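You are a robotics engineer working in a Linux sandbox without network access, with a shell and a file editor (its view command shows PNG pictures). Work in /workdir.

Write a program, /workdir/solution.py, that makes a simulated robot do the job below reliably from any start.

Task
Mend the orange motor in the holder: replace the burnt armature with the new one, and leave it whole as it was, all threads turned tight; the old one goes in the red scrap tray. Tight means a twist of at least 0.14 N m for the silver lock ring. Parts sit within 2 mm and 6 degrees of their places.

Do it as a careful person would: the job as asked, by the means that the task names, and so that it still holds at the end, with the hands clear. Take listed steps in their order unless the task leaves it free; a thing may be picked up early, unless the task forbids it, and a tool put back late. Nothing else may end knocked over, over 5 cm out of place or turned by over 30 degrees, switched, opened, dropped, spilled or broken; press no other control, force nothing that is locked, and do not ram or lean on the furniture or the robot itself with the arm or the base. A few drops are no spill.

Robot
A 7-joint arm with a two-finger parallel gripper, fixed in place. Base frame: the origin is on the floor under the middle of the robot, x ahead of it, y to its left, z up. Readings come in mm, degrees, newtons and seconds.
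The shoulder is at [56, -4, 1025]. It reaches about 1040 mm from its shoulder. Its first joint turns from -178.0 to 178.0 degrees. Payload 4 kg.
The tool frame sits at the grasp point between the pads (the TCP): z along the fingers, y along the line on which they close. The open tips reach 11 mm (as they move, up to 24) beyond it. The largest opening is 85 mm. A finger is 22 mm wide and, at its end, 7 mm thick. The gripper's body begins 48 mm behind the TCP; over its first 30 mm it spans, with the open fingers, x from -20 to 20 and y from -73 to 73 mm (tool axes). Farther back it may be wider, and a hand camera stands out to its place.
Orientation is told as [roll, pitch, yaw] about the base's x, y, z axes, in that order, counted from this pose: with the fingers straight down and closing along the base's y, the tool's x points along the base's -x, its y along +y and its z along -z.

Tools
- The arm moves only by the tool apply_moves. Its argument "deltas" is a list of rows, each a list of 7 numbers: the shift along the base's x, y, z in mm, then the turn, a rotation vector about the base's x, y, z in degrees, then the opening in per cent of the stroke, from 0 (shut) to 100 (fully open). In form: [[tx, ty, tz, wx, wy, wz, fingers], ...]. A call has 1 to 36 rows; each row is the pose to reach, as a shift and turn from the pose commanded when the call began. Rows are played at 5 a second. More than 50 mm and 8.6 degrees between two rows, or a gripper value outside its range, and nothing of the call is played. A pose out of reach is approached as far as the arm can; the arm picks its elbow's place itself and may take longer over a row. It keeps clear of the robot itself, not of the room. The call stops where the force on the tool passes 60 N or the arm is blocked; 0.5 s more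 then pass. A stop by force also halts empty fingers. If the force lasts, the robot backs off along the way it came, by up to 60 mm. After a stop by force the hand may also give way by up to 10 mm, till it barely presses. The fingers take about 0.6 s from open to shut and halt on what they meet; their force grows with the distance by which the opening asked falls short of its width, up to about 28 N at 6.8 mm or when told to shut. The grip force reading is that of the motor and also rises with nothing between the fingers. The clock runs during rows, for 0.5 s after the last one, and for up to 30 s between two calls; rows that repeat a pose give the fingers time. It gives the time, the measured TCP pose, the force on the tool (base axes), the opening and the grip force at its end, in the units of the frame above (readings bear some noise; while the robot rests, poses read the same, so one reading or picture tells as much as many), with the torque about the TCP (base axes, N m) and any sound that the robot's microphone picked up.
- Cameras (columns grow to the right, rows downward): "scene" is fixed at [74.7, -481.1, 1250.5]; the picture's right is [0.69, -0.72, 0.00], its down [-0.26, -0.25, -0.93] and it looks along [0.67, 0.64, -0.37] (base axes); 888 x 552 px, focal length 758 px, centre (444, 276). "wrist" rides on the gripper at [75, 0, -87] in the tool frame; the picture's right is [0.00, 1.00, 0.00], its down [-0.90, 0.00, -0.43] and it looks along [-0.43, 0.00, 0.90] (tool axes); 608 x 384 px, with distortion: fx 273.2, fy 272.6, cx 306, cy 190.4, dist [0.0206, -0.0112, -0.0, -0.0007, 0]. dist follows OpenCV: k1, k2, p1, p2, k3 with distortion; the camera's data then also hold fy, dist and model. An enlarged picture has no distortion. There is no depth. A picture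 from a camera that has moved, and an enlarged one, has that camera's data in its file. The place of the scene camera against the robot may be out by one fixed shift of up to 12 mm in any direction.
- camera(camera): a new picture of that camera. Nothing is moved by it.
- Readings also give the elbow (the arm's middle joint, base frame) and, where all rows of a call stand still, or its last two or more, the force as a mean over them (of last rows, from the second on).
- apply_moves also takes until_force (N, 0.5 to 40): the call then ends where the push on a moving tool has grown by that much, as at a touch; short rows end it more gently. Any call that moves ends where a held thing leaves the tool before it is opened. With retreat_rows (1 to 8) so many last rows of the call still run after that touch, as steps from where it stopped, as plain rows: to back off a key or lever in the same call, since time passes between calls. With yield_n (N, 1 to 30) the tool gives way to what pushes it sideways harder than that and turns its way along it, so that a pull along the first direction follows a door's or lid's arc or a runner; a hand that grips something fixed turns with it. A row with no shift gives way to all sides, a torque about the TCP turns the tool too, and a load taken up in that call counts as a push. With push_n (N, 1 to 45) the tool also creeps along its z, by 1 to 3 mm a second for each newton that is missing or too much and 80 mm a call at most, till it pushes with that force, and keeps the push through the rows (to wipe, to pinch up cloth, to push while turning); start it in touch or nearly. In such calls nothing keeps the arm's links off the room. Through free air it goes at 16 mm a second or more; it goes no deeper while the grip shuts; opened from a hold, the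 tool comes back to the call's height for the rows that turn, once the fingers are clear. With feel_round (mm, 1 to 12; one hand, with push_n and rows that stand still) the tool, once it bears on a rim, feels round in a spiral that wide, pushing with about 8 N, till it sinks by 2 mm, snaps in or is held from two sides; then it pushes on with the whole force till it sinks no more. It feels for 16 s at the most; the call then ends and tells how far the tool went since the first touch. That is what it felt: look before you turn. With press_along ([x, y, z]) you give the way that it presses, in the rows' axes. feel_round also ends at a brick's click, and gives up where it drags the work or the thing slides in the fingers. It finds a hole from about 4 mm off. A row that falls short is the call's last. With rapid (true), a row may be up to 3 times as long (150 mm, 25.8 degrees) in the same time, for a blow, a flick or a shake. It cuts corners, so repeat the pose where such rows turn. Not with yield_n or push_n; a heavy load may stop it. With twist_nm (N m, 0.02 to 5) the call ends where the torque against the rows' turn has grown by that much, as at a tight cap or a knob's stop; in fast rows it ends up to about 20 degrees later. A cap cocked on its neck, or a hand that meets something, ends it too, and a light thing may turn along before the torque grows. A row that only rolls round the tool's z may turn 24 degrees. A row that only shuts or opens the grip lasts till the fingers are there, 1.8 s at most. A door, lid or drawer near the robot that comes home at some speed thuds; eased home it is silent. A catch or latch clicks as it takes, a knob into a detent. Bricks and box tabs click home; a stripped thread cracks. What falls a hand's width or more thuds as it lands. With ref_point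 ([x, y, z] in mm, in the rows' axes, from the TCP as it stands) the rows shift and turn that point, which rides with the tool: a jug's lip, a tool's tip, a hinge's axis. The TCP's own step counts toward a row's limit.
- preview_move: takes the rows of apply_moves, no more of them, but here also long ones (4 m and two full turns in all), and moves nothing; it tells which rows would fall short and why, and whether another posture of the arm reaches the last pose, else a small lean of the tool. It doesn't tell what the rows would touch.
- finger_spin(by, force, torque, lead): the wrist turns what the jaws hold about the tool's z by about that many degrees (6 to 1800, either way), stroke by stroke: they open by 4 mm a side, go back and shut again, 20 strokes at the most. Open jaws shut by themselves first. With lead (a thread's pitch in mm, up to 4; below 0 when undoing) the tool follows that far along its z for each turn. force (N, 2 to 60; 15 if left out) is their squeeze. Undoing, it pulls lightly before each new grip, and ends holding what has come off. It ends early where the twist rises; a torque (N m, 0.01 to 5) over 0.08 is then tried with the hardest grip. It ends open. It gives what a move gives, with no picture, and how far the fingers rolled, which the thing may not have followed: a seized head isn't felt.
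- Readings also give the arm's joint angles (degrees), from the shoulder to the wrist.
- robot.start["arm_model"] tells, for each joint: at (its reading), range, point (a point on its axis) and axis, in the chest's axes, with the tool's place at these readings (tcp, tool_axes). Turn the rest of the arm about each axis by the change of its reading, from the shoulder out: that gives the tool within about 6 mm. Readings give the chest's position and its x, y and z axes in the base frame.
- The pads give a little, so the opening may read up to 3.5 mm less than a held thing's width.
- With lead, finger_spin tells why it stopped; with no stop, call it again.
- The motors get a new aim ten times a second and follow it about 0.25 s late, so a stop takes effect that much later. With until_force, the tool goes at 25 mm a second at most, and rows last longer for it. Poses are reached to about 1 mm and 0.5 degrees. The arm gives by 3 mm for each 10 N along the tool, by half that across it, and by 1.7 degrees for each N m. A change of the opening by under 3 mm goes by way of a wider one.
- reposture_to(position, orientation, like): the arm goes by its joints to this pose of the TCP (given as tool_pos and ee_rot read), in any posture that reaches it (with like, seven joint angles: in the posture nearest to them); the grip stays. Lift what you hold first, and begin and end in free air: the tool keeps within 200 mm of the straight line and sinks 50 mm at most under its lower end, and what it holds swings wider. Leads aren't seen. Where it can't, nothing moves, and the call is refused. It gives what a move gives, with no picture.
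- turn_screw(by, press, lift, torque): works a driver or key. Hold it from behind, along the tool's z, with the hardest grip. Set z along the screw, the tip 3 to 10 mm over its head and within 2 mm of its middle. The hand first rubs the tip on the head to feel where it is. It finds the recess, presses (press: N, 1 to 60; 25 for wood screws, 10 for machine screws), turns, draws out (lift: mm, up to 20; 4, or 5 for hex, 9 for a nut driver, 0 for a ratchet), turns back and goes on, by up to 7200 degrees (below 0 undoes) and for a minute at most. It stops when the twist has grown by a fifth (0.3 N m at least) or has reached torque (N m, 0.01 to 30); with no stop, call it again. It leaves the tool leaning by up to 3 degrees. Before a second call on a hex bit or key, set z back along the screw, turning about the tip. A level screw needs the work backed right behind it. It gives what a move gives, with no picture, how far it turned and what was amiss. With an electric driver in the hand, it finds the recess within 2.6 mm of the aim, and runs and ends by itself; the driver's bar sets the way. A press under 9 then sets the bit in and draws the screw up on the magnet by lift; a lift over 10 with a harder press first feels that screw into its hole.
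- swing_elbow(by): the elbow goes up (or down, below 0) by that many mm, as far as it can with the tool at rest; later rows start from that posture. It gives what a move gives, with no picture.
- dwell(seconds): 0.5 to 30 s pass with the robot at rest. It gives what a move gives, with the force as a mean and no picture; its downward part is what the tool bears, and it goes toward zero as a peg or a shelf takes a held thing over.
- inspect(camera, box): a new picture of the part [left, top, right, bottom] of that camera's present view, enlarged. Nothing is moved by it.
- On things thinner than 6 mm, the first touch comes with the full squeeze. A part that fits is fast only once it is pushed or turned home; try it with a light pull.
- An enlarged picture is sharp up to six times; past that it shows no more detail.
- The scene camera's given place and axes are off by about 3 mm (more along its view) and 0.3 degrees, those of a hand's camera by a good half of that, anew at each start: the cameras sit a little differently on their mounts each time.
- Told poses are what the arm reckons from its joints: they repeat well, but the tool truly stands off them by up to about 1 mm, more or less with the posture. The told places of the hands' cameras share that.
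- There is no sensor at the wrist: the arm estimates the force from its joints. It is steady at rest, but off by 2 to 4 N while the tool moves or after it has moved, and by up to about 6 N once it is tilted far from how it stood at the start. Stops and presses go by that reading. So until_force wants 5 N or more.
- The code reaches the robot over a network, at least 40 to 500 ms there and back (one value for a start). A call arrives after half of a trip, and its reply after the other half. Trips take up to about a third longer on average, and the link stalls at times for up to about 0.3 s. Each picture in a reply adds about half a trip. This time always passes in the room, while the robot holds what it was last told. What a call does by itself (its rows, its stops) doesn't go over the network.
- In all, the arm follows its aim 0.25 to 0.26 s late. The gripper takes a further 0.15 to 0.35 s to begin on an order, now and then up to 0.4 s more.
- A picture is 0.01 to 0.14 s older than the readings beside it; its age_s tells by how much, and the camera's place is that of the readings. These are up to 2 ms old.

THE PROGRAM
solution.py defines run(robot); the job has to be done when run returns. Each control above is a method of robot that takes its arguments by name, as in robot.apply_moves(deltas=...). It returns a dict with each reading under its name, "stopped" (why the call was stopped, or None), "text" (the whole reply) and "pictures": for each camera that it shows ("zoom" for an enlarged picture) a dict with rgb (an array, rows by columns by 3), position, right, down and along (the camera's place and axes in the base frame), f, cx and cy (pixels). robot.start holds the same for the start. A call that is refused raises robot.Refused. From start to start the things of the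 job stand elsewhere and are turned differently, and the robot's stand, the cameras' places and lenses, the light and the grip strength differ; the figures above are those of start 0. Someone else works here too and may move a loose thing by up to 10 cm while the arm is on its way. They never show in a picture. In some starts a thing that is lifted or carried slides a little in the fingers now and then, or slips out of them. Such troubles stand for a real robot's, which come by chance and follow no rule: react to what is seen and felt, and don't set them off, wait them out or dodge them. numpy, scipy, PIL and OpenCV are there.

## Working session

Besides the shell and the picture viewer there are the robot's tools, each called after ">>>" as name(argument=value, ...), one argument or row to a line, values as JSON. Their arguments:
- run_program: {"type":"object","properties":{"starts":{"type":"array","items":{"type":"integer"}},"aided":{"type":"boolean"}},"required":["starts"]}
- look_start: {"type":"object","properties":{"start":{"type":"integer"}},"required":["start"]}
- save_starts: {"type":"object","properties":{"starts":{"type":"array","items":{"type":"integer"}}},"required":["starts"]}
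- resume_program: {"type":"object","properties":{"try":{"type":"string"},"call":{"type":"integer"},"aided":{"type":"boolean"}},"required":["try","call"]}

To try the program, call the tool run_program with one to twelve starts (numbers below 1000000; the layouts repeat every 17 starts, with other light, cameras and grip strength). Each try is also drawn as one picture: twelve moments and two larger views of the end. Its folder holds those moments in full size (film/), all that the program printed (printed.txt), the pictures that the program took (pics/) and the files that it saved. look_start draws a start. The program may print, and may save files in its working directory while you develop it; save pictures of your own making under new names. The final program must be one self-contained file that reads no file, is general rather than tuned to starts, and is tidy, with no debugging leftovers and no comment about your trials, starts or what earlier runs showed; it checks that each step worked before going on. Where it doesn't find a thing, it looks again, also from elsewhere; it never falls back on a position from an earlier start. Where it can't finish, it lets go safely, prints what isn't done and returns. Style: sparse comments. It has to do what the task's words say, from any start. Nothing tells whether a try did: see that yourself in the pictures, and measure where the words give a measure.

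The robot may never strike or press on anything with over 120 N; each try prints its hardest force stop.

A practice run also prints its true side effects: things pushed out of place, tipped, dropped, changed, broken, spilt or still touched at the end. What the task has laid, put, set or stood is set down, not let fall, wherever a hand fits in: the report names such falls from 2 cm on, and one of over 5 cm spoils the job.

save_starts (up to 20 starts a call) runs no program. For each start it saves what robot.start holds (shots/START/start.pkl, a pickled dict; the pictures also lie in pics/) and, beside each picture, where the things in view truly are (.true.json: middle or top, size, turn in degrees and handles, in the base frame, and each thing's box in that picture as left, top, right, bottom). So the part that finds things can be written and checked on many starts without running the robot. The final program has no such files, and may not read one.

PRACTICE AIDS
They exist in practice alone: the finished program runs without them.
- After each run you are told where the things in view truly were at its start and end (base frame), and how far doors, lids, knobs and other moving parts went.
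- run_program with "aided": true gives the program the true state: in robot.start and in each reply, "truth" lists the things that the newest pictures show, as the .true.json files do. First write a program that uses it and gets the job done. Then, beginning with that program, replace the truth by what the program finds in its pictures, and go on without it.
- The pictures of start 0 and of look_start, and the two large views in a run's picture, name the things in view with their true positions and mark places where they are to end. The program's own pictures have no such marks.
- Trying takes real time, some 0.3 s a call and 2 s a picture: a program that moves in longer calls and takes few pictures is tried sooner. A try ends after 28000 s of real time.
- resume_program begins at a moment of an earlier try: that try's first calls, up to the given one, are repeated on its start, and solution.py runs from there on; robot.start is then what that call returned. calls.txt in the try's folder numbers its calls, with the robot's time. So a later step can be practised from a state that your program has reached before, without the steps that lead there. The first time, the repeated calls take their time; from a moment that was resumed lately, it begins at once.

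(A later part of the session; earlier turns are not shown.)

```bash
cd /workdir; md5sum solution.py dev/solution_final_064.py; grep -n "pickle\|open(" solution.py; ls runs/064_start436/pics | wc -l; ls runs/064_start437/pics | wc -l
```

```text
b062fa107527f24c4678c59936fd11e5  solution.py
b062fa107527f24c4678c59936fd11e5  dev/solution_final_064.py
710:    def is_open(self, xy):
817:        spots = [xy for xy in copper_spots(views, self.motor, self.bench) if self.map.is_open(xy)]
1358:        return [place for _, place in sorted(found, key=lambda f: -f[0]) if self.map.is_open(place)]
302
208
```

View /workdir/runs/064_start437/film.png

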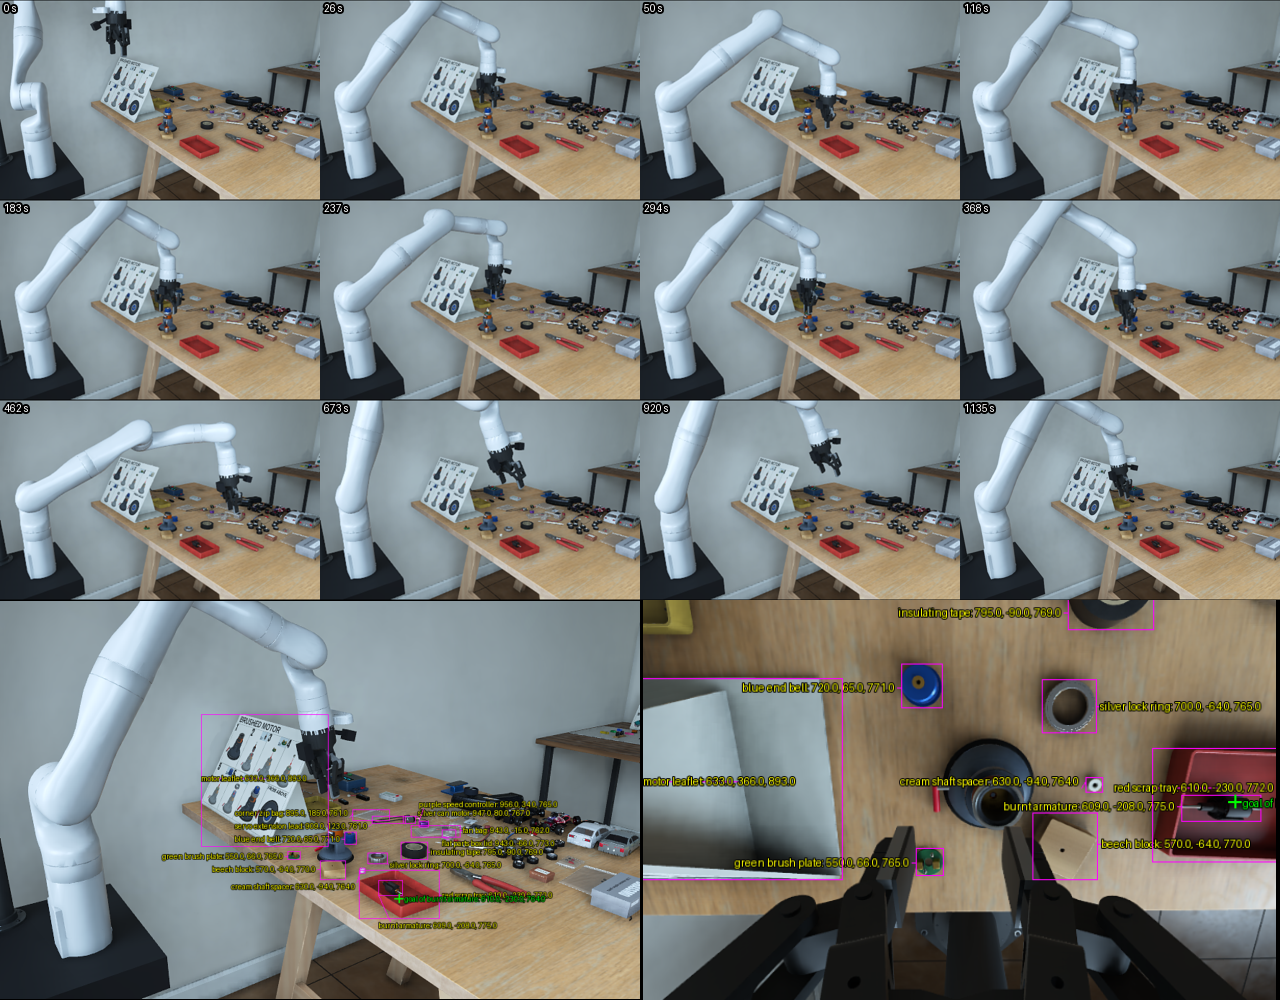

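View /workdir/runs/064_start436/film.png

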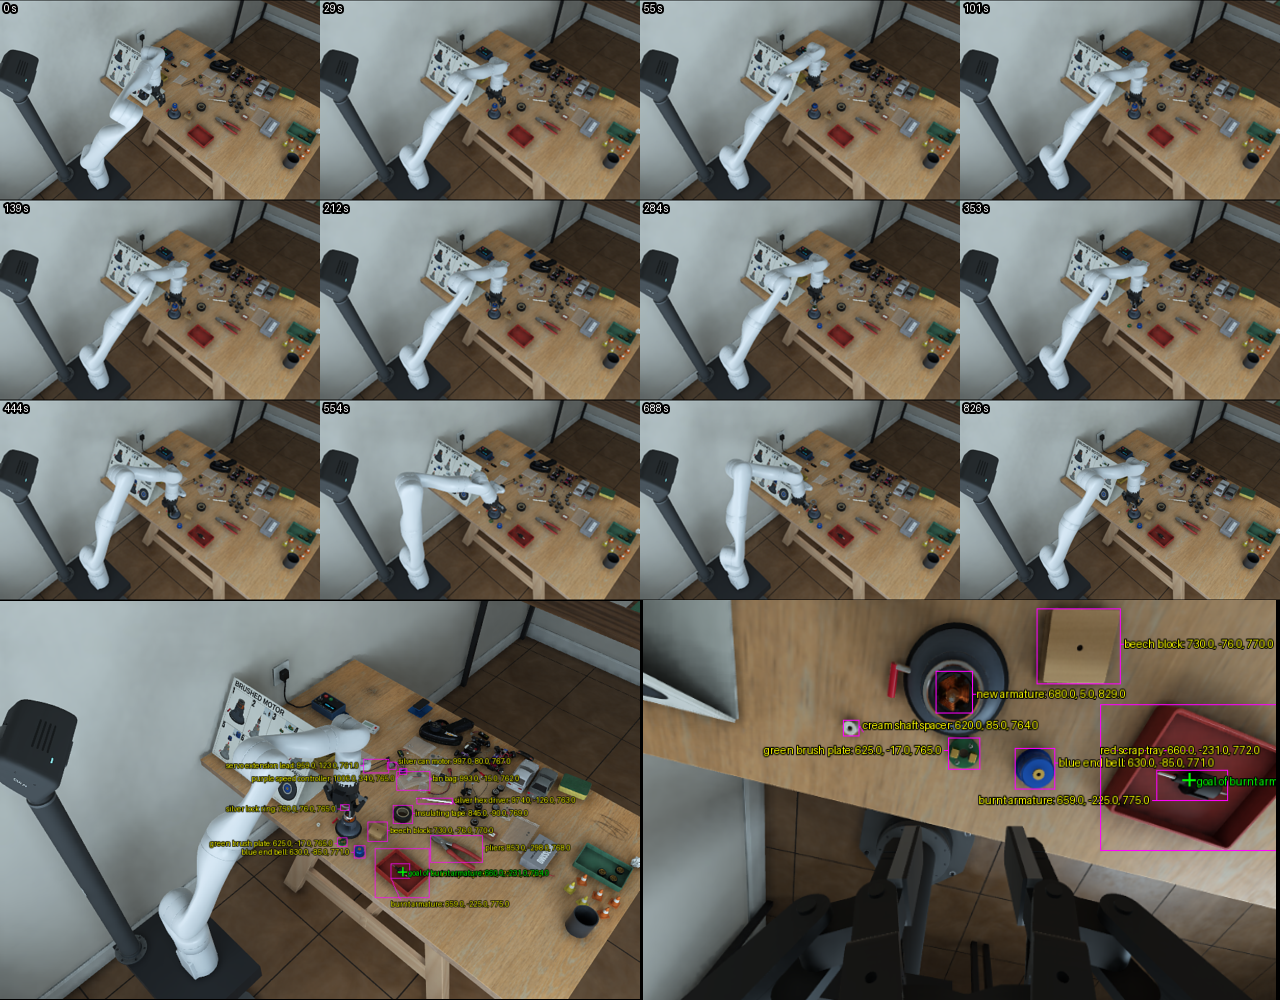

